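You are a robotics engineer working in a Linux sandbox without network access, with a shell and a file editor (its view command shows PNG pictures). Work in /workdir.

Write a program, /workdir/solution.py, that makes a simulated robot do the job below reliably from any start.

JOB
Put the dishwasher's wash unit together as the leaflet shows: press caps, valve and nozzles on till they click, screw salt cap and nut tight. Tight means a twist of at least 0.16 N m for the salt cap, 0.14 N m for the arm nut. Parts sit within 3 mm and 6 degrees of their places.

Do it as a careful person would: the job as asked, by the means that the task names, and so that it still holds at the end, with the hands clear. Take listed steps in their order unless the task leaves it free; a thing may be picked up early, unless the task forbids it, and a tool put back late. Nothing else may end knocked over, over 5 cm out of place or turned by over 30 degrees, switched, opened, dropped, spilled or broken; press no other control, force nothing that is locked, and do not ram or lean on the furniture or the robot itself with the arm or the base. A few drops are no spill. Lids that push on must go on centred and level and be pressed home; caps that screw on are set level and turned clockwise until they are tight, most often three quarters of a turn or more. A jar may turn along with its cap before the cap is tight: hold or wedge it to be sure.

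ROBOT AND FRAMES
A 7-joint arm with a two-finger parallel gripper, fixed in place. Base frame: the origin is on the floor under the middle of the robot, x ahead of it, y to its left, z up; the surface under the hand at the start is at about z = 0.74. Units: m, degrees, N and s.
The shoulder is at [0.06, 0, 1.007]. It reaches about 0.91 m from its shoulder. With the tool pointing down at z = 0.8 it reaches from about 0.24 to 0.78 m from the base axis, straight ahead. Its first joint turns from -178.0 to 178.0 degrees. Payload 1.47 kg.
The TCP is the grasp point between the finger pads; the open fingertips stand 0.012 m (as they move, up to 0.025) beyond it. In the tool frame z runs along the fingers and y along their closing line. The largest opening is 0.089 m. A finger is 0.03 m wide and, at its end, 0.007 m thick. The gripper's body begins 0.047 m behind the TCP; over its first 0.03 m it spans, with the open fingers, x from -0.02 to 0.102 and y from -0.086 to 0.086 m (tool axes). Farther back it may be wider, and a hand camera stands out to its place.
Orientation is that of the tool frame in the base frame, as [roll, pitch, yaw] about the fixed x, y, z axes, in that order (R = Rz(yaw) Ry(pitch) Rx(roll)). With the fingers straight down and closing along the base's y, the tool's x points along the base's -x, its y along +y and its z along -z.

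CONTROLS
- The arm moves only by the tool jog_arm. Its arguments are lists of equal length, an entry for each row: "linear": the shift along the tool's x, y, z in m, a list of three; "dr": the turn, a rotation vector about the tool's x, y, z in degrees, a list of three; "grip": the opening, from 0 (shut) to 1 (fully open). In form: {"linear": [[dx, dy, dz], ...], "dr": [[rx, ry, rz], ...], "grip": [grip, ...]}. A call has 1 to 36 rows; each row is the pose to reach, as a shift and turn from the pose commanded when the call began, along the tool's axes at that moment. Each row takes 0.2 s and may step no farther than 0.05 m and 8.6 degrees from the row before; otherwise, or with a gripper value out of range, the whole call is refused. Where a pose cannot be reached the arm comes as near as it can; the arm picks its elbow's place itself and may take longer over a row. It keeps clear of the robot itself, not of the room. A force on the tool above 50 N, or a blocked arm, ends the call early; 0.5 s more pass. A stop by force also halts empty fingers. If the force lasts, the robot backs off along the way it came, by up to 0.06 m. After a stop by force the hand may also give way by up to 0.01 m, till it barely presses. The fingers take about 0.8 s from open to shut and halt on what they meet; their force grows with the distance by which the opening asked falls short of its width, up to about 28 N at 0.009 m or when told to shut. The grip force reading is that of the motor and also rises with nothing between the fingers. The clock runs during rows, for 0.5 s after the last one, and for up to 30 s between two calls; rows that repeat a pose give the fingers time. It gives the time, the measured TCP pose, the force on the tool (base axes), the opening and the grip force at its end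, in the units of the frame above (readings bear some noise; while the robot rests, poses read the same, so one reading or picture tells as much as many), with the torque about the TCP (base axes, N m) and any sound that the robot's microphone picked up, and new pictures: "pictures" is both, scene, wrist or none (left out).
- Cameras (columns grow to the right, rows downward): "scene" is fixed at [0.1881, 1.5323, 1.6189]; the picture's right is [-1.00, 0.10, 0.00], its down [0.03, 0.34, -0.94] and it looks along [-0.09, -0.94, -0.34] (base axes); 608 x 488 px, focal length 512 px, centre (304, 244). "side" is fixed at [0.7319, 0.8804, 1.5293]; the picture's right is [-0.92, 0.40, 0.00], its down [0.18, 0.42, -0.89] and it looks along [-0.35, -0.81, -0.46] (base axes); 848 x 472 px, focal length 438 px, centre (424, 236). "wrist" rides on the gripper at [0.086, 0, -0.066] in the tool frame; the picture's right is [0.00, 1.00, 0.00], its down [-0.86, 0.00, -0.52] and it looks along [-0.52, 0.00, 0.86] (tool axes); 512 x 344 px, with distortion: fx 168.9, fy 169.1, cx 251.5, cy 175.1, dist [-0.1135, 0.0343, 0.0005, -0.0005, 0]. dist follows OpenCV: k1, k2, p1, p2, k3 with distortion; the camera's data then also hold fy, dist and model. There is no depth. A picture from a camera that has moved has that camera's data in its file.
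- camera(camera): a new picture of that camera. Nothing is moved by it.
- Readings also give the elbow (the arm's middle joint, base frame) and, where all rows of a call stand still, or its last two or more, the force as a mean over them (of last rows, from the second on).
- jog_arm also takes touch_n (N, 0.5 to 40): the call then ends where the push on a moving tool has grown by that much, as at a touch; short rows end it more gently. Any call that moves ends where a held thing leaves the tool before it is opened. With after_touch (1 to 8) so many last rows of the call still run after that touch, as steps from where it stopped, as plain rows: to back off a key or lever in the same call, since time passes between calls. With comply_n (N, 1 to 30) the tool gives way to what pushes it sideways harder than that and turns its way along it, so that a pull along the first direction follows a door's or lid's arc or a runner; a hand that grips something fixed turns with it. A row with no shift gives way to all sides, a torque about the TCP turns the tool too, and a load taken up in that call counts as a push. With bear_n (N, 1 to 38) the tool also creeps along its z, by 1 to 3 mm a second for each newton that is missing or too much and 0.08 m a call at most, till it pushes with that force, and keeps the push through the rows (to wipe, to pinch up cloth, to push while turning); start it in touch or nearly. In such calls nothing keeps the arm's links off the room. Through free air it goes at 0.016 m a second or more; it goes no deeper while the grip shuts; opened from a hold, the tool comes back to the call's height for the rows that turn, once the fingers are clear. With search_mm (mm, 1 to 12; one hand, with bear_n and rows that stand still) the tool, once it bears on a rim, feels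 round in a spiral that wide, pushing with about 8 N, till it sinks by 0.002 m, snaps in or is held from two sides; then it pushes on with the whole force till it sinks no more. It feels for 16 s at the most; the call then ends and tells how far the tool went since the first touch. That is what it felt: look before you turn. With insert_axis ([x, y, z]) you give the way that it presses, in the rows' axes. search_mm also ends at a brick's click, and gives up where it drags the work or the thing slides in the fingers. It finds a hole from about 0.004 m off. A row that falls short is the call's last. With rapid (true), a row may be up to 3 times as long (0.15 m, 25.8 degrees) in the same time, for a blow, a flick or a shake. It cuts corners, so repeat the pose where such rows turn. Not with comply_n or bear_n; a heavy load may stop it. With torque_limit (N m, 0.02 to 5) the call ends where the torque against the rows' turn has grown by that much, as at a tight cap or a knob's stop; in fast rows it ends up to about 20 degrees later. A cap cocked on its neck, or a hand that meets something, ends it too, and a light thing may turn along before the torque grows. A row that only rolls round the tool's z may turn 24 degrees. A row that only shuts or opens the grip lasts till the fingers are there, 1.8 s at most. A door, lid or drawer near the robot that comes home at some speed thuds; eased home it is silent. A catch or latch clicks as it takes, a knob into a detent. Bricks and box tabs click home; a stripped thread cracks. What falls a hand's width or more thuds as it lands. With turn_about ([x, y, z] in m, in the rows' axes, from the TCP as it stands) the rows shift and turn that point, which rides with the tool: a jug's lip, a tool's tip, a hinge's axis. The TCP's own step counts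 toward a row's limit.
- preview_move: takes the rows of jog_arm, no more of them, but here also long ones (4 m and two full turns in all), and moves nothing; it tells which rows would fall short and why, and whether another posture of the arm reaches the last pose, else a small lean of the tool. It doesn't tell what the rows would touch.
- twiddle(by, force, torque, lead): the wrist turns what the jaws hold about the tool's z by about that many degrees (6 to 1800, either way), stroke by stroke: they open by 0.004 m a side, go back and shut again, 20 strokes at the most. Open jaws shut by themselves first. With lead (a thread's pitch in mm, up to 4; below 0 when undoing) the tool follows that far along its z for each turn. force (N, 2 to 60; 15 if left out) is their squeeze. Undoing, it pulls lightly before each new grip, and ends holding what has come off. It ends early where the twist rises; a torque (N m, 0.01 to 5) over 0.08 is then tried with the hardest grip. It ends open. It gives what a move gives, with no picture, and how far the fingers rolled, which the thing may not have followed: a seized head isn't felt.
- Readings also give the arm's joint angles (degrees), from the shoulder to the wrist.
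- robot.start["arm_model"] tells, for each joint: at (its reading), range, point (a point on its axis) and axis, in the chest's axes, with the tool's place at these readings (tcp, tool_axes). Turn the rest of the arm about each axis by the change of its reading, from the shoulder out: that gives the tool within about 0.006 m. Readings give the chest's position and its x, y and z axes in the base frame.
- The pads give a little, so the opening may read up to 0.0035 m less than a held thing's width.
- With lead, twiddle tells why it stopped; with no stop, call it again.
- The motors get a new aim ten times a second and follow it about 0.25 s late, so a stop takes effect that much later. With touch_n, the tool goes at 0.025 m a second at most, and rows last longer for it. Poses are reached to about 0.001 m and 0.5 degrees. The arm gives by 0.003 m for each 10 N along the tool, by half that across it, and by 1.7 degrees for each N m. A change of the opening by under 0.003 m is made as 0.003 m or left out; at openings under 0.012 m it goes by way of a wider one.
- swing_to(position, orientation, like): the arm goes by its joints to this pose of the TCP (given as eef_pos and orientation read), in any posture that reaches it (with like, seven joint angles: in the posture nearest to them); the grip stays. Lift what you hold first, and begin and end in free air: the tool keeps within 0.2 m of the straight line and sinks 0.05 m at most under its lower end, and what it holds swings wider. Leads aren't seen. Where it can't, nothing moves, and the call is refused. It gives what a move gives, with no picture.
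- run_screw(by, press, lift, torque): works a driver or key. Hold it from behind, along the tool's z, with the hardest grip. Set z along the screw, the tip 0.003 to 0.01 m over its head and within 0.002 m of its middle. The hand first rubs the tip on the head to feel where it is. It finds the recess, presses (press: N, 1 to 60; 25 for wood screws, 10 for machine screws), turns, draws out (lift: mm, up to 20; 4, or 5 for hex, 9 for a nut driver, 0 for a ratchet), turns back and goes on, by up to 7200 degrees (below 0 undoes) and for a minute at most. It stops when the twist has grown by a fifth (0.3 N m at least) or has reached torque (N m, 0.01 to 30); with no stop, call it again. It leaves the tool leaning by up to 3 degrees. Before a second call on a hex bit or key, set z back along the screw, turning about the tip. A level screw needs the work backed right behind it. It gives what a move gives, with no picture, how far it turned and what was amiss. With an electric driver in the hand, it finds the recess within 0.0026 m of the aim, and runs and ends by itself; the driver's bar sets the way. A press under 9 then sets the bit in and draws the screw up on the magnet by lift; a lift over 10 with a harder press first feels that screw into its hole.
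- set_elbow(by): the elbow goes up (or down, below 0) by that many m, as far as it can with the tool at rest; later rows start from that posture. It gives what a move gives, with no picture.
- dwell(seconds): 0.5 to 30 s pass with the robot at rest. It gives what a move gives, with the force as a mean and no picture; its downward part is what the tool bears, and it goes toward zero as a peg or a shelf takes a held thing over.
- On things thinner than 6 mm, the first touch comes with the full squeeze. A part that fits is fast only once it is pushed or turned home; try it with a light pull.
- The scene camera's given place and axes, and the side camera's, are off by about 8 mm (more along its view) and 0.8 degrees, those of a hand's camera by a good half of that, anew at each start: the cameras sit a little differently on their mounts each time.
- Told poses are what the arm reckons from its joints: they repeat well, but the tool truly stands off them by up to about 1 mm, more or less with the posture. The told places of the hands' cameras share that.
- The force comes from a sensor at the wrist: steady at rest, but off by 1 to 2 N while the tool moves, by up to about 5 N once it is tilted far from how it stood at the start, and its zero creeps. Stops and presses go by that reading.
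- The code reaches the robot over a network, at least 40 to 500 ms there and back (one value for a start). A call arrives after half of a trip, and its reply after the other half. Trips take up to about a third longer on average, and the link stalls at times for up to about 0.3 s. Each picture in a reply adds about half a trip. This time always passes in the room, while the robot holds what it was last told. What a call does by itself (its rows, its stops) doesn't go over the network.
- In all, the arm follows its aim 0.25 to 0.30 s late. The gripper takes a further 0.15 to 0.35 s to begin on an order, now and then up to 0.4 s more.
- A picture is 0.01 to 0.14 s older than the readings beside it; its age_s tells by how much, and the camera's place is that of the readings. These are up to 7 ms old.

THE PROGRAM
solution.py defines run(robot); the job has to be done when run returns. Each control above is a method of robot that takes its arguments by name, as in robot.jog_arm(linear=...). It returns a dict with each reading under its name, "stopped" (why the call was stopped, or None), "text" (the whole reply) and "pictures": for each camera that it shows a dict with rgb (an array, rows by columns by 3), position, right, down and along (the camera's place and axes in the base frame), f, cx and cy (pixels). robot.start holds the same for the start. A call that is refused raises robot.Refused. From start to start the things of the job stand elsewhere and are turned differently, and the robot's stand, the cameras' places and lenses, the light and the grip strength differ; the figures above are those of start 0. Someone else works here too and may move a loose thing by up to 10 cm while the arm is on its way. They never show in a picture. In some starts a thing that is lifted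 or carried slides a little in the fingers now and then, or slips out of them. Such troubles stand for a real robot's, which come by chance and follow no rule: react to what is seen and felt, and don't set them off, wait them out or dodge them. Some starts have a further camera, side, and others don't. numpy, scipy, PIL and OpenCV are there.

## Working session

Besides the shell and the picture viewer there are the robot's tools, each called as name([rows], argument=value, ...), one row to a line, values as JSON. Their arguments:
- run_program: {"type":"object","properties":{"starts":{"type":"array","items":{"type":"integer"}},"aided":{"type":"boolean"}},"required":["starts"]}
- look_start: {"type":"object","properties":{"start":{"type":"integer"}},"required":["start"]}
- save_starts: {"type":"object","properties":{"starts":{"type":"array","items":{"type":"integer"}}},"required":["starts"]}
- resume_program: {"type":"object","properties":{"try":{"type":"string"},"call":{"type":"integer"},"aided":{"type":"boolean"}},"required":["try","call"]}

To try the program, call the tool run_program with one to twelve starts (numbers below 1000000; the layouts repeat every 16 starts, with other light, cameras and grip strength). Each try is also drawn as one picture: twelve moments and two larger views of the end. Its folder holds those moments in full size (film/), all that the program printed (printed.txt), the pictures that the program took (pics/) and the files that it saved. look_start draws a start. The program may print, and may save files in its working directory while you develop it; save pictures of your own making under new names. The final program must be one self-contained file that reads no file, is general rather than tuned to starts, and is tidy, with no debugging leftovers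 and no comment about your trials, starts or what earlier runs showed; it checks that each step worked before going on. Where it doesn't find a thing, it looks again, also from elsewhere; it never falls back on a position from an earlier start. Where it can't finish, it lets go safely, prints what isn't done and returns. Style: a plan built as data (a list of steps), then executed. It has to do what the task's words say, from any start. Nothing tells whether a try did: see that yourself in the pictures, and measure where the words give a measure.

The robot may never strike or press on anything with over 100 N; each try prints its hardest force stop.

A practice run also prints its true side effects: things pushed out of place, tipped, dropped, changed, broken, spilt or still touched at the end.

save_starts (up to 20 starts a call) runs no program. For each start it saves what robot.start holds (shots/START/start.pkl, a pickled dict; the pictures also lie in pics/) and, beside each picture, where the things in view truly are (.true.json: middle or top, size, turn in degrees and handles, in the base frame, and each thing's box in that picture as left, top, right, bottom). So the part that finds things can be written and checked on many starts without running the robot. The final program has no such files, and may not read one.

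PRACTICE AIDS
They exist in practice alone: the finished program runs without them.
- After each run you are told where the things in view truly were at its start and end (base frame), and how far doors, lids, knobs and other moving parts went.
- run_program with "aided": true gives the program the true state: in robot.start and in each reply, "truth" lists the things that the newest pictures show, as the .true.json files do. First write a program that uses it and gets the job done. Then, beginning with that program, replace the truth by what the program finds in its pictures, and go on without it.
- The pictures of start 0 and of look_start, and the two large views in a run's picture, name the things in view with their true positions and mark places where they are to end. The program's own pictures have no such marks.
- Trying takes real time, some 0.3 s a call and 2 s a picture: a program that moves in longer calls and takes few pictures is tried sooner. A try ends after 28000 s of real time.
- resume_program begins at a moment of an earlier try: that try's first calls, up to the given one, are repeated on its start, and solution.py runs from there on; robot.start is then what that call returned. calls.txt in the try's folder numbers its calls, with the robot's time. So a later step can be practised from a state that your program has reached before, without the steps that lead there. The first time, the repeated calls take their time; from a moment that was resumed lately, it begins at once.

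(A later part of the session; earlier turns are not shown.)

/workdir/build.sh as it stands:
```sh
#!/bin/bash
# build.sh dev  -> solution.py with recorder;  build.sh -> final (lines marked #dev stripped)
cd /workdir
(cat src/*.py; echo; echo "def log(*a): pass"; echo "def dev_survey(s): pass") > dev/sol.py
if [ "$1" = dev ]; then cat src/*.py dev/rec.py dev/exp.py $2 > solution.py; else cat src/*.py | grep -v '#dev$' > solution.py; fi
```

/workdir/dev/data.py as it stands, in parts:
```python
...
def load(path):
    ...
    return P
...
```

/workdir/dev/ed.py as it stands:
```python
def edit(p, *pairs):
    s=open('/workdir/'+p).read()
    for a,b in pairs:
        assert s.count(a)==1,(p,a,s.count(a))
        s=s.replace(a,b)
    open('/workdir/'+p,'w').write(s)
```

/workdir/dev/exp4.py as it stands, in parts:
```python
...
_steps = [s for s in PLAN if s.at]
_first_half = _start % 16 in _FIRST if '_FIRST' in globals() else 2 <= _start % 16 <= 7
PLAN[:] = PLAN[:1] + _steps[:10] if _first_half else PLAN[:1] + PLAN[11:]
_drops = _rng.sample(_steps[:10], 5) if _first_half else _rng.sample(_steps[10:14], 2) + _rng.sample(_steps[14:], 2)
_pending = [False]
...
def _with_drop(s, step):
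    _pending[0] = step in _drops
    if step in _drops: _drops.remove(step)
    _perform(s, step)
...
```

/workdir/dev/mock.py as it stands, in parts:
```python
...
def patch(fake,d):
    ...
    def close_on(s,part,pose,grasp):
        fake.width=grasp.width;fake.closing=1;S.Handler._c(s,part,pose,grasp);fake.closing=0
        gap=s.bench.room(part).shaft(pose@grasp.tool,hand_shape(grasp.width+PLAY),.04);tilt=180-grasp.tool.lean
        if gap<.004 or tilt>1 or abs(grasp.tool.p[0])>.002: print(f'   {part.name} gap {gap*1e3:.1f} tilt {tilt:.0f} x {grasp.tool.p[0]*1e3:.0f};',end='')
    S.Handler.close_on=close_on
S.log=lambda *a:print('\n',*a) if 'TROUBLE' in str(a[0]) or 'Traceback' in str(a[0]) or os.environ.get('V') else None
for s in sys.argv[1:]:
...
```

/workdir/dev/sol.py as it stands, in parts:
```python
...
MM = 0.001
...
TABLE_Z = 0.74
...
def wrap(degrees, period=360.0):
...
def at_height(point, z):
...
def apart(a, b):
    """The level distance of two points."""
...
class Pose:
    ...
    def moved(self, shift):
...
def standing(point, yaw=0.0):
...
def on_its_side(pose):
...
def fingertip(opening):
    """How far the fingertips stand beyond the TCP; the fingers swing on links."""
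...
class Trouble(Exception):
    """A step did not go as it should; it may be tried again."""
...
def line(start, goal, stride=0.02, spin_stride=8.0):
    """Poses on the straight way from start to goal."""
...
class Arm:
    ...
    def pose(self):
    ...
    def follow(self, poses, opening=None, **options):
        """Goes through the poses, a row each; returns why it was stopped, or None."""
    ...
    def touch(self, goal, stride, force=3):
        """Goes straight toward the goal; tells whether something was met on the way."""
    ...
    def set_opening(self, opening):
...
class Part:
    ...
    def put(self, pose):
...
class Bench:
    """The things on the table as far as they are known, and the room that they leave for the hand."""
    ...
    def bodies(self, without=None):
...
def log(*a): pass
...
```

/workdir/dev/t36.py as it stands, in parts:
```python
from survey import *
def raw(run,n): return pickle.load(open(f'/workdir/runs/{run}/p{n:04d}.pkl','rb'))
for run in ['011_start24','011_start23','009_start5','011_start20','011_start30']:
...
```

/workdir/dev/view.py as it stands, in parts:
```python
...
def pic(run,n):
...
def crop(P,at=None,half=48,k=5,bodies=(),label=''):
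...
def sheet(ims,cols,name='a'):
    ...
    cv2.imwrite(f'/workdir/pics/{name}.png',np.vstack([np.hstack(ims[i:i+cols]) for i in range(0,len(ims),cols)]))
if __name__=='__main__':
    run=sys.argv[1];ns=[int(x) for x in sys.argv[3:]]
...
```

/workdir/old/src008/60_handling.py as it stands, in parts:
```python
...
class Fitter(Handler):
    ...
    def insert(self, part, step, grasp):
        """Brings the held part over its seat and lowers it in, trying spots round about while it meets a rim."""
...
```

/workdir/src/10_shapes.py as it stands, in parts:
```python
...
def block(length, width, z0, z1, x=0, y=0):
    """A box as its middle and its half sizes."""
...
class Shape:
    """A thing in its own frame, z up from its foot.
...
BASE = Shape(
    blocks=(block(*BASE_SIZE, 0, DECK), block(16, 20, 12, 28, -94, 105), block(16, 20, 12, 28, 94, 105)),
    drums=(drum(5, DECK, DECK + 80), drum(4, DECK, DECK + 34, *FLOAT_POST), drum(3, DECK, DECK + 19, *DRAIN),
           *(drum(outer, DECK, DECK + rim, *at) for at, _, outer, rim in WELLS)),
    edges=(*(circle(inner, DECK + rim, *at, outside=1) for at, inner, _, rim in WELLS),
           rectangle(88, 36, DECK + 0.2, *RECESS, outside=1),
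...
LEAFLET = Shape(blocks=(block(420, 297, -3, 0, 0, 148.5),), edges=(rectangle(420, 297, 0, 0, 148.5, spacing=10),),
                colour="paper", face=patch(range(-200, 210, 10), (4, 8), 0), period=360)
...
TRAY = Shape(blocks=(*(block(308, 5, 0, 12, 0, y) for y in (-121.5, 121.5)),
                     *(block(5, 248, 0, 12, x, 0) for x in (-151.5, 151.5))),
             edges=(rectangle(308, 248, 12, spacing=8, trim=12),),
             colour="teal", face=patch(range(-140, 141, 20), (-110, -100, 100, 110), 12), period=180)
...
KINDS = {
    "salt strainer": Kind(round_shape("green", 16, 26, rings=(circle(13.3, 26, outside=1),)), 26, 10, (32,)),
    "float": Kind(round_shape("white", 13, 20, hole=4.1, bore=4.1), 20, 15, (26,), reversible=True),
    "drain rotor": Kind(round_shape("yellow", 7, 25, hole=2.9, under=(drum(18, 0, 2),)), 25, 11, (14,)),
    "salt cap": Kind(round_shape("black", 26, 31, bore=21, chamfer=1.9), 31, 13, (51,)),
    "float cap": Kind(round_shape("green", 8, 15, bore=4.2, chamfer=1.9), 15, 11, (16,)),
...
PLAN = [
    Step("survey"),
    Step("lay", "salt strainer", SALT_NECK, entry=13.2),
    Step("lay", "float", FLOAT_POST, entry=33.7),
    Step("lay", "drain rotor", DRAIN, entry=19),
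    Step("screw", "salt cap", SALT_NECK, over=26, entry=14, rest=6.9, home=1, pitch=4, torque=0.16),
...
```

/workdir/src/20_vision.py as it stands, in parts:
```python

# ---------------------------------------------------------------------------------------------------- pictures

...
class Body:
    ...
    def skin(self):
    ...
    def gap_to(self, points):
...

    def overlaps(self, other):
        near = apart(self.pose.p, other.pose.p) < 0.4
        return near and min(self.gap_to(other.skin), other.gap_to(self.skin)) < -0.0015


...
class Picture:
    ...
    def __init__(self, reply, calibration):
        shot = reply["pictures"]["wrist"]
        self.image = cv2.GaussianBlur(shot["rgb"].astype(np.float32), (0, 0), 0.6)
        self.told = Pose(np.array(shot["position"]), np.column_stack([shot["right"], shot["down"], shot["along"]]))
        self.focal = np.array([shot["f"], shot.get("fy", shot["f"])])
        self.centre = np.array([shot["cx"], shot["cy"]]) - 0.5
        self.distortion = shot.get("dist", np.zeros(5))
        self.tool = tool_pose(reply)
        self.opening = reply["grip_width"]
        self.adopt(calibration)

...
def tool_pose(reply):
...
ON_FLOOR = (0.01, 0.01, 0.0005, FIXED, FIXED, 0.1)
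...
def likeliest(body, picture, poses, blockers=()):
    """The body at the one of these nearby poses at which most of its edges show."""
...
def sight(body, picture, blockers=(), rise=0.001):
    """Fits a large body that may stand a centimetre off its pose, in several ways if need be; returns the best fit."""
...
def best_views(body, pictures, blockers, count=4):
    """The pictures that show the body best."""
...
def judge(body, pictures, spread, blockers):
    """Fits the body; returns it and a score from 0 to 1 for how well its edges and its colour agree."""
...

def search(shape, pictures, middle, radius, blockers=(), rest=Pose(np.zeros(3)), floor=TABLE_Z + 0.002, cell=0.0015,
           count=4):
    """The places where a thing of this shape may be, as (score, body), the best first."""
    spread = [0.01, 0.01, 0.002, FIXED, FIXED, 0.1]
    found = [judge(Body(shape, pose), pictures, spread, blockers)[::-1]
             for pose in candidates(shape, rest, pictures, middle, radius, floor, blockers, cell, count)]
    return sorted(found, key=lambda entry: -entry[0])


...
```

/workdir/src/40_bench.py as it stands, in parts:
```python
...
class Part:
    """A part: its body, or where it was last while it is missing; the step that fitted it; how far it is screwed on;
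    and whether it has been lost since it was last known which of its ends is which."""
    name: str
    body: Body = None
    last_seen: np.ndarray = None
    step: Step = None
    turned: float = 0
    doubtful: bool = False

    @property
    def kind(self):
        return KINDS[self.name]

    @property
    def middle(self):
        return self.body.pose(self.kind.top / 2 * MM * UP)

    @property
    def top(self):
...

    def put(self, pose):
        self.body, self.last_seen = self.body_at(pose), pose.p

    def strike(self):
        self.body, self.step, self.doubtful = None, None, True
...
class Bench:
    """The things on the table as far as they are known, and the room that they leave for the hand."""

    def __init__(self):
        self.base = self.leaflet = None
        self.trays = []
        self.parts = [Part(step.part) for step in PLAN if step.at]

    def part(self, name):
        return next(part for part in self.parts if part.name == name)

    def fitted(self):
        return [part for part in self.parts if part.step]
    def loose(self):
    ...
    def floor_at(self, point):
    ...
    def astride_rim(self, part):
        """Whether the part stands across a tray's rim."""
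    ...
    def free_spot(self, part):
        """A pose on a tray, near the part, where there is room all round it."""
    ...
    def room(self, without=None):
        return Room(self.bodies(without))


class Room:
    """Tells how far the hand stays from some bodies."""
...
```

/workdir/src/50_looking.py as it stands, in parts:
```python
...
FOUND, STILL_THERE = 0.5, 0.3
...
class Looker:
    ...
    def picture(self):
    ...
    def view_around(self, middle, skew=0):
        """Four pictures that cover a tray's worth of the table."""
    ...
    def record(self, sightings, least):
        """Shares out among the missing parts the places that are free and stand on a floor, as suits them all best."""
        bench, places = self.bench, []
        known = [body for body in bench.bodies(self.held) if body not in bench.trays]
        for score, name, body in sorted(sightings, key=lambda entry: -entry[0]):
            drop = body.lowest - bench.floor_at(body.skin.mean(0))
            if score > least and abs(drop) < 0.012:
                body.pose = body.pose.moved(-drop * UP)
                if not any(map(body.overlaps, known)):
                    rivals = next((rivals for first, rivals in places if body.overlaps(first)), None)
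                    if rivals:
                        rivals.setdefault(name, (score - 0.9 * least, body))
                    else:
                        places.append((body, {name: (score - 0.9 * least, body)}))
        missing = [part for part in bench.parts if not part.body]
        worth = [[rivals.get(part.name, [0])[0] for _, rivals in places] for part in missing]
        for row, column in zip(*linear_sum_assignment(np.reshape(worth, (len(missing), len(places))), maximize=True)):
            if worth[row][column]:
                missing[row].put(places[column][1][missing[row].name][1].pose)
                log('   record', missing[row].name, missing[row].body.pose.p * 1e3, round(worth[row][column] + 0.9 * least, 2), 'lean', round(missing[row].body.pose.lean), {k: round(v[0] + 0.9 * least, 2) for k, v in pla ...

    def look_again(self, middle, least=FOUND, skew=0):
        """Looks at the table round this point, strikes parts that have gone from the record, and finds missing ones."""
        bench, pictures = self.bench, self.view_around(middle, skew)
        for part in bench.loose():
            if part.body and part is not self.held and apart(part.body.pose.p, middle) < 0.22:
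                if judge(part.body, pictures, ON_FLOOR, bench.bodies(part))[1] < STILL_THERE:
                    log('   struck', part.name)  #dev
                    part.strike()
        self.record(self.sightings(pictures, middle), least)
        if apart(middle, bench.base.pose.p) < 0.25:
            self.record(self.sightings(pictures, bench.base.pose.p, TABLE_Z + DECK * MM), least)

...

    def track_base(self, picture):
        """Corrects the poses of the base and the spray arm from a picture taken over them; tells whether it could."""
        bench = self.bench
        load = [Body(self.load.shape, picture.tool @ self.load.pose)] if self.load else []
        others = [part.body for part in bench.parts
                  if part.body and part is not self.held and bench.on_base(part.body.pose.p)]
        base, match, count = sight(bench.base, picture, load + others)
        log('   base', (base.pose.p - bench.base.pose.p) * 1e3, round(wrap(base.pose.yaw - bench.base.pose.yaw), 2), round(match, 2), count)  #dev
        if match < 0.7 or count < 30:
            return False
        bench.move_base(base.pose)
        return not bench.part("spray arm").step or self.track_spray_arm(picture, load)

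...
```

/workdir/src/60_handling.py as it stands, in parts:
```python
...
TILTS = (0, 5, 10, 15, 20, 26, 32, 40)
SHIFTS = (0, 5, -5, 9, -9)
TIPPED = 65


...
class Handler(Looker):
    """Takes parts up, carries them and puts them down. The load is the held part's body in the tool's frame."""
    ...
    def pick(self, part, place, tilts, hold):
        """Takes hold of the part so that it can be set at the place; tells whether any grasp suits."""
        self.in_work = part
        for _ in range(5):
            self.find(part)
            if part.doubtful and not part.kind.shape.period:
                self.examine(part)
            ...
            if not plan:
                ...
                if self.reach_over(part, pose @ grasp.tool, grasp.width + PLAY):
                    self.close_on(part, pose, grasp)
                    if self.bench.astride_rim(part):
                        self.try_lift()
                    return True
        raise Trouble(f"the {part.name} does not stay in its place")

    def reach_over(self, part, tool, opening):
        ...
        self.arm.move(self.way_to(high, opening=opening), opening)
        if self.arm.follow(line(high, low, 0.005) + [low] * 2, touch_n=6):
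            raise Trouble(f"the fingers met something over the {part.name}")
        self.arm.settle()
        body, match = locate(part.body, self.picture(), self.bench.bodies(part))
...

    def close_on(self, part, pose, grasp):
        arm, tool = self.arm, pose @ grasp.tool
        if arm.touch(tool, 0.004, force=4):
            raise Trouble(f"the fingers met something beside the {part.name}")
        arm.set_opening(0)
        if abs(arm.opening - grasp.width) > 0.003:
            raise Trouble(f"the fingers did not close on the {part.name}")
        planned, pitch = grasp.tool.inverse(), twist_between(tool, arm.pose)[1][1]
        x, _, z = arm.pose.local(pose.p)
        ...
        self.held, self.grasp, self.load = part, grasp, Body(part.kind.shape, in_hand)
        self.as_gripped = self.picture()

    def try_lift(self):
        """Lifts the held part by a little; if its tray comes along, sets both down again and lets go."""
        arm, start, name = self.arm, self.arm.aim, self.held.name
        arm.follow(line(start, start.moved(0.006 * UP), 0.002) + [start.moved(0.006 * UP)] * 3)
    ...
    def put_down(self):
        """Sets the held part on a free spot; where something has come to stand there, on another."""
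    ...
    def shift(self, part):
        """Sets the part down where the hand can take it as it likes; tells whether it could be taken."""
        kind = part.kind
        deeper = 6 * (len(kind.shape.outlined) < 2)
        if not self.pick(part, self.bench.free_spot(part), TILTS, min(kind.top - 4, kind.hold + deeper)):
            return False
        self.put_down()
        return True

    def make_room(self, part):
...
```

View /workdir/pics/a.png

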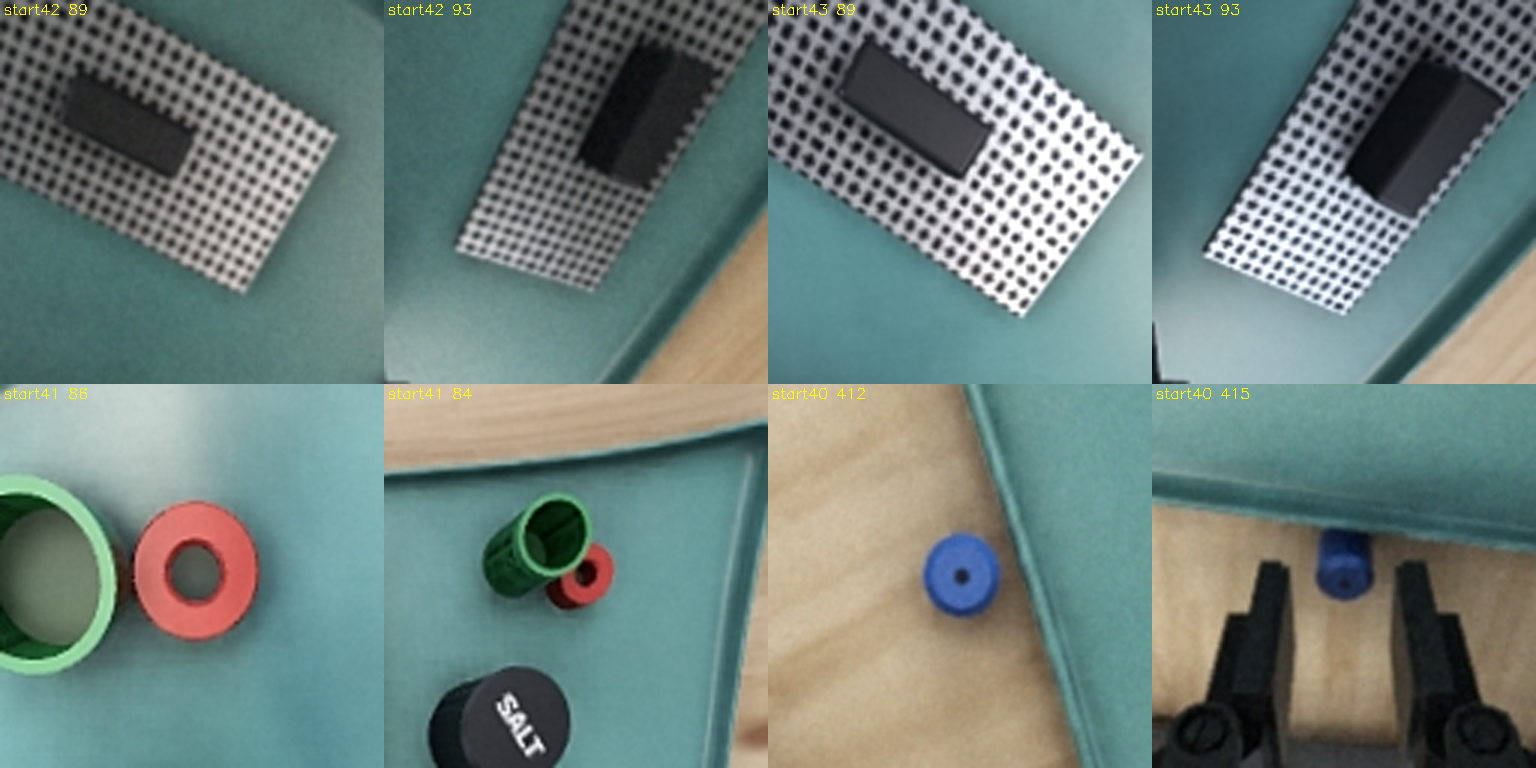

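```bash
cd /workdir/dev && sed -n 72,117p ../runs/015_start42/log.txt | grep -n 'picture\|record' | tr '\n' ' '; echo; sed -n 72,117p ../runs/015_start43/log.txt | grep -n 'picture\|record' | tr '\n' ' '; cat data.py | head -30; cat > t43.py <<'EOF'
from view import *
ims=[]
def bench(run):
    d=pickle.load(open(f'/workdir/runs/{run}/bench.pkl','rb'));return d
for run,ns,at in (('015_start42',(63,65,67,69),(.699,.053,.758)),('015_start43',(63,65,67,69),(.629,.346,.765))):
    import glob
    have=sorted(int(f[-8:-4]) for f in glob.glob(f'/workdir/runs/{run}/p0*.pkl'))
    ns=[n for n in have if 44<n<88]
    print(run,ns)
    Ps=[pic(run,n) for n in ns]
    for i in range(len(Ps)%4,len(Ps),4):
        ps=Ps[i:i+4];mid=np.mean([p.camera.p for p in ps],0)
        k=KINDS['feed tower']
        print(ns[i:i+4],mid.round(3),[[ (round(sc,2),(b.pose.p*1e3).round().tolist()) for sc,b in search(sh,ps,mid,.26,(),rest)[:3]] for sh,rest in k.rests])
    best=sorted(Ps,key=lambda p:apart(p.camera.p,at))[:2]
    ims+=[crop(P,np.array(at),half=64,k=3,label=run[4:]) for P in best]
d=bench('015_start40');tr=[Body(TRAY,Pose(*t)) for t in d['trays']]
for n in (412,415):
    P=pic('015_start40',n);ims.append(crop(P,np.array((.557,.182,.755)),half=96,k=2,bodies=tr,label=n))
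    for t in tr:
        b,m,c=sight(t,P);print(n,(b.pose.p-t.pose.p)*1e3,wrap(b.pose.yaw-t.pose.yaw),m,c)
sheet(ims,3)
EOF
python3 t43.py
```

```text
7:  #57 picture 9:  #59 picture 11:  #61 picture 13:  #63 picture 20:  #65 picture 22:  #67 picture 24:  #69 picture 26:  #71 picture 28:  #73 picture 30:  #75 picture 32:  #77 picture 34:  #79 picture 36:  #81 picture 38:  #83 picture 40:  #85 picture 42:  #87 picture 43:   record feed tower [223.04 671.65 759.  ] 0.6 lean 90 {'feed tower': np.float64(0.6)} 45:  #89 picture 
7:  #57 picture 9:  #59 picture 11:  #61 picture 13:  #63 picture 20:  #65 picture 22:  #67 picture 24:  #69 picture 26:  #71 picture 28:  #73 picture 30:  #75 picture 32:  #77 picture 34:  #79 picture 36:  #81 picture 38:  #83 picture 40:  #85 picture 42:  #87 picture 43:   record feed tower [272.09 711.53 759.  ] 0.7 lean 90 {'feed tower': np.float64(0.7)} 45:  #89 picture import pickle,glob,json,sys
sys.path.insert(0,'/workdir/dev')
from sol import *
np.set_printoptions(precision=2,suppress=True,linewidth=170)
def truth(s):
    d={}
    for f in glob.glob(f'/workdir/shots/{s%16}/pics/*.true.json'):
        for t in json.load(open(f))['things']: d[(t['name'],tuple(t['centre']))]=t
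    return list(d.values())
def true_base(s):
    t=[t for t in truth(s) if t['name']=='wash unit base'][0]
    return Body(BASE,standing(at_height(t['centre'],.74)-.01*level(t['yaw']+90),t['yaw']))
def load(path):
    L=[l for l in pickle.load(open(path,'rb')) if l['tag']!='start']
    P=[Picture(l,Pose(np.zeros(3)),np.ones(3)) for l in L]
    for p,l in zip(P,L): p.tag=l['tag']
    return P
def draw(p,bodies,k=2,blockers=()):
    im=cv2.resize(p.image[:,:,::-1].clip(0,255).astype(np.uint8),None,fx=k,fy=k,interpolation=2)
    cs,_=cv2.findContours(cv2.resize(p.free,None,fx=k,fy=k),cv2.RETR_LIST,1);cv2.drawContours(im,cs,-1,(255,255,0),1)
    for b in bodies:
        for u,v in p.outline(b,blockers)[1]: cv2.circle(im,(int(round((u+.5)*k-.5)),int(round((v+.5)*k-.5))),0 if k<4 else 1,(255,0,255),-1)
    return im
SETS=[(int(f.split('start')[1].split('/')[0]),f) for f in sorted(glob.glob('/workdir/runs/006_*/log.pkl'))]

def calibrated(s,f):
    P=load(f);cal=[p for p in P if p.tag=='cal']
    b,m,q=calibrate(true_base(s),cal,Pose(np.zeros(3)))
    for p in P:p.remount(m)
    b,m,q=calibrate(b,[p for p in P if p.tag in('cal','find')],m)
015_start42 [45, 48, 57, 59, 61, 63, 65, 67, 69, 71, 73, 75, 77, 79, 81, 83, 85, 87]
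[57, 59, 61, 63] [0.46 0.39 1.  ] [[(np.float64(0.34), [353.0, 381.0, 747.0]), (np.float64(0.32), [519.0, 480.0, 748.0]), (np.float64(0.24), [391.0, 259.0, 741.0])], [(np.float64(0.49), [334.0, 376.0, 761.0]), (np.float64(0.3), [587.0, 375.0, 759.0]), (np.float64(0.25), [395.0, 276.0, 759.0])]]
[65, 67, 69, 71] [0.64 0.19 1.  ] [[(np.float64(0.21), [400.0, 424.0, 740.0]), (np.float64(0.19), [416.0, 293.0, 745.0]), (np.float64(0.19), [419.0, 301.0, 747.0])], [(np.float64(0.77), [712.0, 36.0, 758.0]), (np.float64(0.28), [530.0, 360.0, 757.0]), (np.float64(0.27), [370.0, 311.0, 754.0])]]
[73, 75, 77, 79] [0.64 0.19 1.  ] [[(np.float64(0.23), [404.0, 426.0, 740.0]), (np.float64(0.2), [394.0, 302.0, 737.0]), (np.float64(0.18), [417.0, 298.0, 743.0])], [(np.float64(0.76), [712.0, 36.0, 758.0]), (np.float64(0.27), [412.0, 300.0, 757.0]), (np.float64(0.25), [530.0, 360.0, 757.0])]]
[81, 83, 85, 87] [0.18 0.58 1.  ] [[(np.float64(0.3), [349.0, 388.0, 747.0]), (np.float64(0.29), [78.0, 546.0, 747.0]), (np.float64(0.25), [73.0, 535.0, 745.0])], [(np.float64(0.48), [227.0, 683.0, 758.0]), (np.float64(0.39), [56.0, 525.0, 760.0]), (np.float64(0.35), [294.0, 397.0, 761.0])]]
015_start43 [45, 48, 57, 59, 61, 63, 65, 67, 69, 71, 73, 75, 77, 79, 81, 83, 85, 87]
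[57, 59, 61, 63] [0.43 0.43 0.99] [[(np.float64(0.46), [471.0, 536.0, 746.0]), (np.float64(0.25), [378.0, 297.0, 741.0]), (np.float64(0.25), [320.0, 415.0, 743.0])], [(np.float64(0.36), [652.0, 333.0, 757.0]), (np.float64(0.33), [644.0, 317.0, 756.0]), (np.float64(0.27), [596.0, 572.0, 757.0])]]
[65, 67, 69, 71] [0.55 0.38 0.99] [[(np.float64(0.32), [321.0, 426.0, 743.0]), (np.float64(0.32), [470.0, 539.0, 744.0]), (np.float64(0.3), [323.0, 415.0, 744.0])], [(np.float64(0.5), [642.0, 326.0, 758.0]), (np.float64(0.33), [799.0, 191.0, 757.0]), (np.float64(0.33), [552.0, 437.0, 757.0])]]
[73, 75, 77, 79] [0.55 0.38 0.99] [[(np.float64(0.32), [323.0, 414.0, 744.0]), (np.float64(0.32), [320.0, 426.0, 742.0]), (np.float64(0.28), [470.0, 540.0, 744.0])], [(np.float64(0.5), [642.0, 326.0, 758.0]), (np.float64(0.34), [799.0, 191.0, 761.0]), (np.float64(0.3), [290.0, 408.0, 755.0])]]
[81, 83, 85, 87] [0.23 0.63 0.99] [[(np.float64(0.48), [103.0, 601.0, 739.0]), (np.float64(0.29), [318.0, 421.0, 746.0]), (np.float64(0.27), [327.0, 409.0, 741.0])], [(np.float64(0.73), [261.0, 421.0, 758.0]), (np.float64(0.41), [109.0, 595.0, 759.0]), (np.float64(0.35), [347.0, 386.0, 759.0])]]
412 [ 0.12 -0.1  -0.02] -0.24758627619482354 0.0 8
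412 [-10.96  -2.19   0.4 ] -1.8386446521833193 0.6341463414634146 41
415 [0. 0. 0.] 0.0 0.0 0
415 [-7.81  2.45 -1.14] -1.8099152478997667 0.6226415094339622 53
```

View /workdir/pics/a.png

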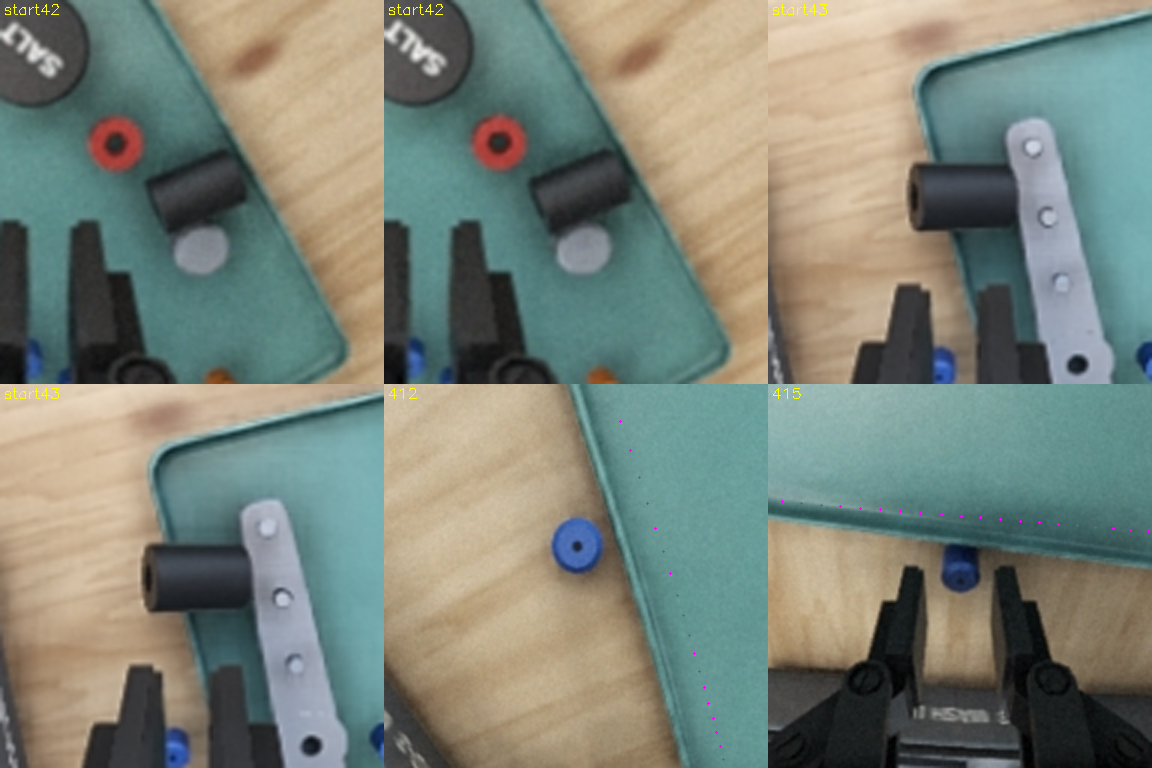

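```bash
cd /workdir && cat > /tmp/e3.py <<'EOF'
import sys; sys.path.insert(0,'/workdir/dev')
from ed import edit
edit('src/20_vision.py',
('''def search(shape, pictures,''','''def refit(body, pictures, blockers):
    """Judges a body on a floor that may have been nudged by up to two centimetres."""
    steps = np.arange(-0.018, 0.0181, 0.001)
    poses = [body.pose.moved((x, y, 0)) for x in steps for y in steps]
    starts = body, likeliest(body, best_views(body, pictures, blockers)[0], poses, blockers)
    unmoved, nudged = (judge(start, pictures, ON_FLOOR, blockers) for start in starts)
    return nudged if nudged[1] > max(unmoved[1] + 0.1, 0.5) else unmoved


def search(shape, pictures,'''))
EOF
python3 /tmp/e3.py; ./build.sh dev; cd dev; cat > t44.py <<'EOF'
from view import *
import glob,time
def load_bench(run):
    d=pickle.load(open(f'/workdir/runs/{run}/bench.pkl','rb'));B=Bench()
    B.base=Body(BASE,Pose(*d['base']));B.trays=[Body(TRAY,Pose(*t)) for t in d['trays']];B.leaflet=d['leaflet'] and Body(LEAFLET,Pose(*d['leaflet']))
    for p,x in zip(B.parts[-len(d['parts']):],d['parts']):
        if x:p.put(Pose(*x))
    return B
def groups(run,after=40):
    ns=[n for n in sorted(int(f[-8:-4]) for f in glob.glob(f'/workdir/runs/{run}/p0*.pkl')) if n>after];out=[];cur=[]
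    for n in ns:
        r=pickle.load(open(f'/workdir/runs/{run}/p{n:04d}.pkl','rb'));z=r['pictures']['wrist']['position'][2]
        cur=cur+[n] if z>.975 and 15<180-tool_pose(r).lean else []
        if len(cur)==4: out.append(cur);cur=[]
    return out
if __name__=='__main__':
  for run in ('015_start40','015_start42','015_start43','015_start44','015_start79'):
    B=load_bench(run)
    for g in groups(run)[:9]:
        ps=[pic(run,n) for n in g];mid=np.mean([p.camera.p for p in ps],0)
        for t in B.trays:
            if apart(t.pose.p,mid)<.3:
                t0=time.time();b,sc=refit(t,ps,[B.base])
                print(run,g[0],'d',round(apart(t.pose.p,mid),2),(b.pose.p-t.pose.p)*1e3,round(wrap(b.pose.yaw-t.pose.yaw),2),round(sc,2),round(time.time()-t0,1))
EOF
python3 t44.py
```

```text
015_start40 103 d 0.28 [ 0.89 -0.23  1.46] -0.17 0.83 0.2
015_start40 111 d 0.12 [ 0.03 -0.69  0.1 ] 0.01 0.74 0.2
015_start40 149 d 0.28 [-0.16  0.64  0.49] 0.24 0.73 0.1
015_start40 157 d 0.06 [-0.12 -0.25  0.14] -0.03 0.81 0.1
015_start40 183 d 0.12 [-2.4  -0.33  0.42] 0.54 0.33 0.1
015_start40 197 d 0.28 [ 0.91 -0.08  1.18] -0.23 0.8 0.1
015_start40 205 d 0.08 [-2.4   1.01  0.48] 0.13 0.3 0.1
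015_start40 291 d 0.28 [0.3 0.2 0.5] 0.08 0.7 0.1
015_start40 299 d 0.29 [-15.63   5.05  -0.04] -1.06 0.52 0.1
015_start42 65 d 0.06 [-0.   -0.09  0.16] -0.08 0.8 0.1
015_start42 73 d 0.06 [-0.26 -0.11  0.17] -0.11 0.78 0.1
015_start42 81 d 0.0 [ 0.39 -0.06  0.14] -0.02 0.87 0.1
015_start42 118 d 0.11 [-0.2  -0.35  0.11] -0.11 0.82 0.1
015_start42 160 d 0.11 [-0.14 -0.21  0.18] -0.13 0.84 0.1
015_start43 57 d 0.28 [ 0.15 -1.03  0.47] -0.28 0.82 0.1
015_start43 65 d 0.2 [ 0.19 -0.6   0.13] -0.09 0.79 0.1
015_start43 73 d 0.2 [ 0.24 -0.54  0.1 ] -0.08 0.82 0.1
015_start43 81 d 0.0 [-0.23 -0.13 -0.05] -0.03 0.81 0.1
015_start43 119 d 0.28 [ 0.09 -0.91  0.66] -0.27 0.74 0.1
015_start43 127 d 0.11 [-0.45 -0.26  0.14] -0.07 0.81 0.1
015_start43 158 d 0.28 [ 0.14 -0.98  0.41] -0.26 0.8 0.1
015_start43 166 d 0.12 [-0.44 -0.26  0.37] 0.02 0.84 0.1
015_start43 200 d 0.28 [ 0.27 -1.17  0.59] -0.35 0.78 0.2
015_start44 98 d 0.08 [ 0.23 -0.38  0.34] 0.13 0.8 0.2
015_start44 149 d 0.15 [ 0.2  -0.3   0.61] -0.04 0.88 0.2
015_start44 181 d 0.07 [ 0.09 -0.1   0.73] -0.02 0.88 0.2
015_start44 213 d 0.05 [-0.07  0.09  0.91] -0.1 0.9 0.2
015_start44 245 d 0.04 [ 0.04 -0.13  0.28] 0.02 0.89 0.1
015_start44 336 d 0.11 [0.16 0.03 0.96] -0.02 0.85 0.1
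015_start79 78 d 0.08 [-0.23  0.22  0.37] -0.02 0.8 0.1
015_start79 146 d 0.02 [-0.22  0.1   0.29] -0.04 0.79 0.1
015_start79 301 d 0.02 [0.07 0.15 0.18] -0.06 0.77 0.1
015_start79 333 d 0.1 [0.34 0.02 0.08] 0.03 0.83 0.1
015_start79 410 d 0.29 [ 0.22 -0.4   0.29] 0.37 0.89 0.1
```

```bash
cd /workdir/dev && cat > t45.py <<'EOF'
from t44 import *
run='015_start40';B=load_bench(run)
for g in groups(run)[:16]:
    ps=[pic(run,n) for n in g];mid=np.mean([p.camera.p for p in ps],0)
    for t in B.trays:
        if apart(t.pose.p,mid)<.3:
            t0=time.time()
            print(run,g[0],'d',round(apart(t.pose.p,mid),2),[(((b.pose.p-t.pose.p)*1e3).round().tolist(),round(wrap(b.pose.yaw-t.pose.yaw,180),1),round(sc,2)) for sc,b in search(TRAY,ps,t.pose.p,.35,[B.base],floor=TABLE_Z,cell=.004)[:2]],round(time.time()-t0,1))
for run,gi,name in (('015_start42',65,'arm nut'),('015_start42',65,'bearing ring'),('015_start40',183,'salt cap'),('015_start40',183,'blue nozzle')):
    B=load_bench(run);ps=[pic(run,n) for n in range(gi,gi+8,2)]
    for p in B.parts:
        if p.name==name and p.body:
            b,sc=refit(p.body,ps,B.bodies(p));print(run,name,(b.pose.p-p.body.pose.p)*1e3,round(sc,2),round(judge(p.body,ps,ON_FLOOR,B.bodies(p))[1],2))
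EOF
python3 t45.py 2>&1 | sed 's/np.float64//g'
```

```text
015_start40 103 d 0.28 [([1.0, -0.0, 2.0], (-0.3), (0.78)), ([54.0, 62.0, 2.0], (-0.1), (0.67))] 0.8
015_start40 111 d 0.12 [([-0.0, -1.0, 0.0], (0.0), (0.74)), ([43.0, -2.0, 1.0], (-89.9), (0.38))] 0.8
015_start40 149 d 0.28 [([1.0, -0.0, 1.0], (-0.3), (0.8)), ([54.0, 61.0, 2.0], (-0.2), (0.65))] 0.7
015_start40 157 d 0.06 [([-0.0, -0.0, 0.0], (-0.0), (0.82)), ([67.0, 66.0, 0.0], (-0.0), (0.39))] 0.8
015_start40 183 d 0.12 [([-21.0, -5.0, -0.0], (-3.5), (0.66)), ([-70.0, 2.0, 3.0], (88.0), (0.29))] 0.8
015_start40 197 d 0.28 [([1.0, -0.0, 1.0], (-0.3), (0.77)), ([54.0, 61.0, 2.0], (-0.3), (0.61))] 0.8
015_start40 205 d 0.08 [([-14.0, 1.0, -0.0], (-3.4), (0.81)), ([55.0, 62.0, 0.0], (-3.8), (0.43))] 0.8
015_start40 291 d 0.28 [([1.0, -0.0, 1.0], (-0.3), (0.78)), ([55.0, 61.0, 2.0], (-0.3), (0.66))] 0.7
015_start40 299 d 0.29 [([-15.0, 1.0, 1.0], (-3.3), (0.92)), ([45.0, 58.0, 2.0], (-2.2), (0.44))] 0.7
015_start40 331 d 0.11 [([-11.0, -1.0, -0.0], (-5.1), (0.58)), ([-69.0, 2.0, 2.0], (87.4), (0.32))] 0.8
015_start40 422 d 0.29 [([1.0, -1.0, 1.0], (-0.4), (0.79)), ([50.0, 57.0, 2.0], (-0.1), (0.64))] 0.7
015_start40 430 d 0.15 [([-14.0, 1.0, 0.0], (-3.4), (0.83)), ([-73.0, 6.0, 2.0], (87.7), (0.32))] 0.8
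015_start40 448 d 0.28 [([1.0, -0.0, 1.0], (-0.4), (0.74)), ([54.0, 61.0, 2.0], (-0.3), (0.68))] 0.7
015_start40 456 d 0.15 [([-14.0, 0.0, -0.0], (-3.4), (0.82)), ([-74.0, 6.0, 2.0], (87.4), (0.3))] 0.8
015_start40 474 d 0.28 [([1.0, -0.0, 1.0], (-0.3), (0.72)), ([54.0, 60.0, 2.0], (-0.2), (0.65))] 0.7
015_start40 482 d 0.15 [([-14.0, 0.0, 0.0], (-3.4), (0.86)), ([-74.0, 6.0, 2.0], (87.4), (0.31))] 0.8
015_start42 arm nut [-0.66 -7.08 -0.15] 0.73 0.46
015_start42 bearing ring [ 3.14  0.68 -0.05] 0.94 0.94
015_start40 blue nozzle [-2.49  1.76  0.05] 0.0 0.0
015_start40 blue nozzle [1.99 1.91 0.31] 0.0 0.0
015_start40 blue nozzle [-11.01  -8.28   0.32] 0.96 0.01
015_start40 blue nozzle [-0.08  0.29  0.02] 0.72 0.72
```

```bash
cd /workdir && cat > /tmp/e4.py <<'EOF'
import sys; sys.path.insert(0,'/workdir/dev')
from ed import edit
edit('src/20_vision.py',
('''    def overlaps(self, other):
        near = apart(self.pose.p, other.pose.p) < 0.4
        return near and min(self.gap_to(other.skin), other.gap_to(self.skin)) < -0.0015
''','''    def overlaps(self, other):
        near, slack = apart(self.pose.p, other.pose.p) < 0.4, 0.005 if on_its_side(self.pose) else 0.0015
        return near and min(self.gap_to(other.skin), other.gap_to(self.skin)) < -slack
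'''))
edit('src/40_bench.py',
('''    """A part: its body, or where it was last while it is missing; the step that fitted it; how far it is screwed on;
    and whether it has been lost since it was last known which of its ends is which."""
''','''    """A part: its body, or where it was last while it is missing; the step that fitted it; how far it is screwed on;
    whether it has been lost since it was last known which of its ends is which; and what the fingers felt round it."""
'''),
('''    doubtful: bool = False

''','''    doubtful: bool = False
    felt: tuple = ()

'''),
('''    def put(self, pose):
        self.body, self.last_seen''','''    def put(self, pose):
        if self.felt and apart(pose.p, self.last_seen) > 0.004:
            self.felt = ()
        self.body, self.last_seen'''),
('''    """The things on the table as far as they are known, and the room that they leave for the hand."""
''','''    """The things on the table as far as they are known, and the room that they leave for the hand.

    Decoys are places where a part seemed to be but could not be taken."""
'''),
('''        self.trays = []
''','''        self.trays, self.decoys = [], []
'''),
('''        return Room(self.bodies(without))
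''','''        return Room([*self.bodies(without), *(without.felt if without else ())])
'''))
edit('src/50_looking.py',
('''            drop = body.lowest - bench.floor_at(body.skin.mean(0))
''','''            middle = body.skin.mean(0)
            drop = body.lowest - bench.floor_at(middle)
            score *= 0.55 if any(apart(middle, decoy) < 0.015 for decoy in bench.decoys) else 1
'''),
('''        """Looks at the table round this point, strikes parts that have gone from the record, and finds missing ones."""
        bench, pictures = self.bench, self.view_around(middle, skew)
        for part in bench.loose():
            if part.body and part is not self.held and apart(part.body.pose.p, middle) < 0.22:
                if judge(part.body, pictures, ON_FLOOR, bench.bodies(part))[1] < STILL_THERE:
                    log('   struck', part.name)  #dev
                    part.strike()
''','''        """Looks at the table round this point: follows what was nudged, strikes what has gone, finds missing parts."""
        bench, pictures = self.bench, self.view_around(middle, skew)
        for tray in bench.trays:
            if apart(tray.pose.p, middle) < 0.22:
                self.track_tray(tray, pictures)
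        for part in bench.loose():
            if part.body and part is not self.held and apart(part.body.pose.p, middle) < 0.22:
                body, score = refit(part.body, pictures, bench.bodies(part))
                if score < STILL_THERE:
                    log('   struck', part.name)  #dev
                    part.strike()
                elif score > FOUND and apart(body.pose.p, part.body.pose.p) > 0.003:
                    log('   nudged', part.name, (body.pose.p - part.body.pose.p) * 1e3, round(score, 2))  #dev
                    part.put(body.pose)
'''),
('''    def track_base(self, picture):
''','''    def track_tray(self, tray, pictures):
        """Corrects the tray's pose from pictures taken over it."""
        blockers = [self.bench.base]
        found = [judge(tray, pictures, ON_FLOOR, blockers)[::-1]]
        if found[0][0] < FOUND:
            found += search(TRAY, pictures, tray.pose.p, 0.35, blockers, floor=TABLE_Z, cell=0.004)
        score, seen = max(found, key=lambda entry: entry[0])
        if score > FOUND and 0.002 < np.linalg.norm(seen.skin - tray.skin, axis=1).max() and apart(seen.pose.p, tray.pose.p) < 0.12:
            log('   tray moved', (seen.pose.p - tray.pose.p) * 1e3, round(score, 2))  #dev
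            tray.pose = standing(at_height(seen.pose.p, tray.pose.p[2]), seen.pose.yaw)

    def track_base(self, picture):
'''.replace('''0.002 < np.linalg.norm(seen.skin - tray.skin, axis=1).max() and apart(seen.pose.p, tray.pose.p) < 0.12''','''0.0015 < apart(seen.pose.p, tray.pose.p) < 0.12''')))
edit('src/60_handling.py',
('''                    self.close_on(part, pose, grasp)
                    if self.bench.astride_rim(part):
                        self.try_lift()
                    return True
        raise Trouble(f"the {part.name} does not stay in its place")
''','''                    if self.close_on(part, pose, grasp):
                        return True
                    break
        if part.body and apart(part.middle, place.p) > 0.005:
            self.bench.decoys.append(part.middle)
            part.strike()
        raise Trouble(f"the {part.name} is not where it seemed to be")

    def feel_down(self, part, rows, force):
        """Lowers the open fingers toward the part; what they meet on the way is noted as an obstacle."""
        if self.arm.follow(rows, touch_n=force):
            tip, aside = fingertip(self.arm.opening) / MM, self.arm.opening / 2 / MM + 4
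            under_tips = Shape(blocks=tuple(block(16, 6, tip, tip + 3, 0, y) for y in (-aside, aside)))
            part.felt += (Body(under_tips, self.arm.pose),)
            raise Trouble(f"the fingers met something by the {part.name}")
'''),
('''        if self.arm.follow(line(high, low, 0.005) + [low] * 2, touch_n=6):
            raise Trouble(f"the fingers met something over the {part.name}")
''','''        self.feel_down(part, line(high, low, 0.005) + [low] * 2, 6)
'''),
('''        arm, tool = self.arm, pose @ grasp.tool
        if arm.touch(tool, 0.004, force=4):
            raise Trouble(f"the fingers met something beside the {part.name}")
        arm.set_opening(0)
        if abs(arm.opening - grasp.width) > 0.003:
            raise Trouble(f"the fingers did not close on the {part.name}")
''','''        """Lowers the fingers round the part and shuts them; tells whether they hold it."""
        arm, tool = self.arm, pose @ grasp.tool
        self.feel_down(part, line(arm.aim, tool, 0.004), 4)
        arm.set_opening(0)
        if abs(arm.opening - grasp.width) > 0.003:
            log('   closed at', arm.opening * 1e3, 'for', grasp.width * 1e3)  #dev
            return False
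'''),
('''        self.as_gripped = self.picture()
''','''        self.as_gripped = self.picture()
        if self.bench.astride_rim(part):
            self.try_lift()
        return True
'''),
('''        kind = part.kind
        deeper = 6 * (len(kind.shape.outlined) < 2)
        if not self.pick(part, self.bench.free_spot(part), TILTS, min(kind.top - 4, kind.hold + deeper)):
            return False
        self.put_down()
        return True
''','''        kind, spot = part.kind, self.bench.free_spot(part)
        deep = min(kind.top - 4, kind.hold + 6 * (len(kind.shape.outlined) < 2))
        if not (self.pick(part, spot, TILTS, deep) or self.pick(part, spot, TILTS[:2], SHALLOW)):
            return False
        self.put_down()
        return True
'''),
('''TIPPED = 65
''','''SHALLOW = 6
TIPPED = 65
'''))
edit('dev/mock.py',('fake.closing=1;S.Handler._c(s,part,pose,grasp);fake.closing=0','fake.closing=1;ok=S.Handler._c(s,part,pose,grasp);fake.closing=0'),
("""x {grasp.tool.p[0]*1e3:.0f};',end='')
""","""x {grasp.tool.p[0]*1e3:.0f};',end='')
        return ok
"""))
edit('dev/exp4.py',
('''PLAN[:] = PLAN[:1] + _steps[:10] if _first_half else PLAN[:1] + PLAN[11:]
''','''_skipped = PLAN[11:] if _first_half else _steps[:10]
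'''),
('''    _pending[0] = step in _drops
''','''    if step in _skipped: return
    _pending[0] = step in _drops
'''))
EOF
python3 /tmp/e4.py; ./build.sh dev; python3 dev/mock.py 2 9; sed -n '/def pick/,/def reach_over/p' src/60_handling.py
```

```text
layout 2   salt strainer gap 8.8 tilt 0 x 5;   salt cap gap 16.6 tilt 15 x -6;   sump sieve gap 33.7 tilt 10 x 0;The wash unit is put together.
  sim 860 calls 368 cpu 17
layout 9   salt strainer gap 20.5 tilt 10 x -4;   drain rotor gap 17.9 tilt 10 x -4;   salt cap gap 20.5 tilt 10 x -4;   float cap gap 17.8 tilt 10 x -4;   sump sieve gap 34.1 tilt 32 x 0;   sump sieve gap 20.4 tilt 5 x -2;   blue nozzle gap 1.3 tilt 5 x -11;   UNREACH press the blue nozzle 0.0068356670199285485 0.0
   UNREACH press the blue nozzle 0.0068356670199285485 0.0
   UNREACH press the blue nozzle 0.006527106280446726 0.0
   UNREACH press the blue nozzle 0.006221787764557285 0.0
   orange nozzle gap 5.8 tilt 15 x -6;The wash unit is put together.
  sim 852 calls 379 cpu 19
    def pick(self, part, place, tilts, hold):
        """Takes hold of the part so that it can be set at the place; tells whether any grasp suits."""
        self.in_work = part
        for _ in range(5):
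            self.find(part)
            if part.doubtful and not part.kind.shape.period:
                self.examine(part)
            plan, before = self.plan_grasp(part, place, tilts, hold), part.body.pose
            if not plan:
                return False
            pose, grasp = plan
            if self.look_at(part, facing_of(pose @ grasp.tool)) and apart(before.p, part.body.pose.p) < 0.003:
                pose = part.body.pose @ before.inverse() @ pose
                if self.reach_over(part, pose @ grasp.tool, grasp.width + PLAY):
                    if self.close_on(part, pose, grasp):
                        return True
                    break
        if part.body and apart(part.middle, place.p) > 0.005:
            self.bench.decoys.append(part.middle)
            part.strike()
        raise Trouble(f"the {part.name} is not where it seemed to be")

    def feel_down(self, part, rows, force):
        """Lowers the open fingers toward the part; what they meet on the way is noted as an obstacle."""
        if self.arm.follow(rows, touch_n=force):
            tip, aside = fingertip(self.arm.opening) / MM, self.arm.opening / 2 / MM + 4
            under_tips = Shape(blocks=tuple(block(16, 6, tip, tip + 3, 0, y) for y in (-aside, aside)))
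            part.felt += (Body(under_tips, self.arm.pose),)
            raise Trouble(f"the fingers met something by the {part.name}")

    def reach_over(self, part, tool, opening):
```

```bash
cd /workdir && sed -i "s/^_first_half = .*/_first_half = _start % 16 >= 8/" dev/exp4.py && ./build.sh dev dev/exp4.py && python3 -c "import solution" && mkdir -p old/src016 && cp src/* old/src016/
```

```text
(no output)
```

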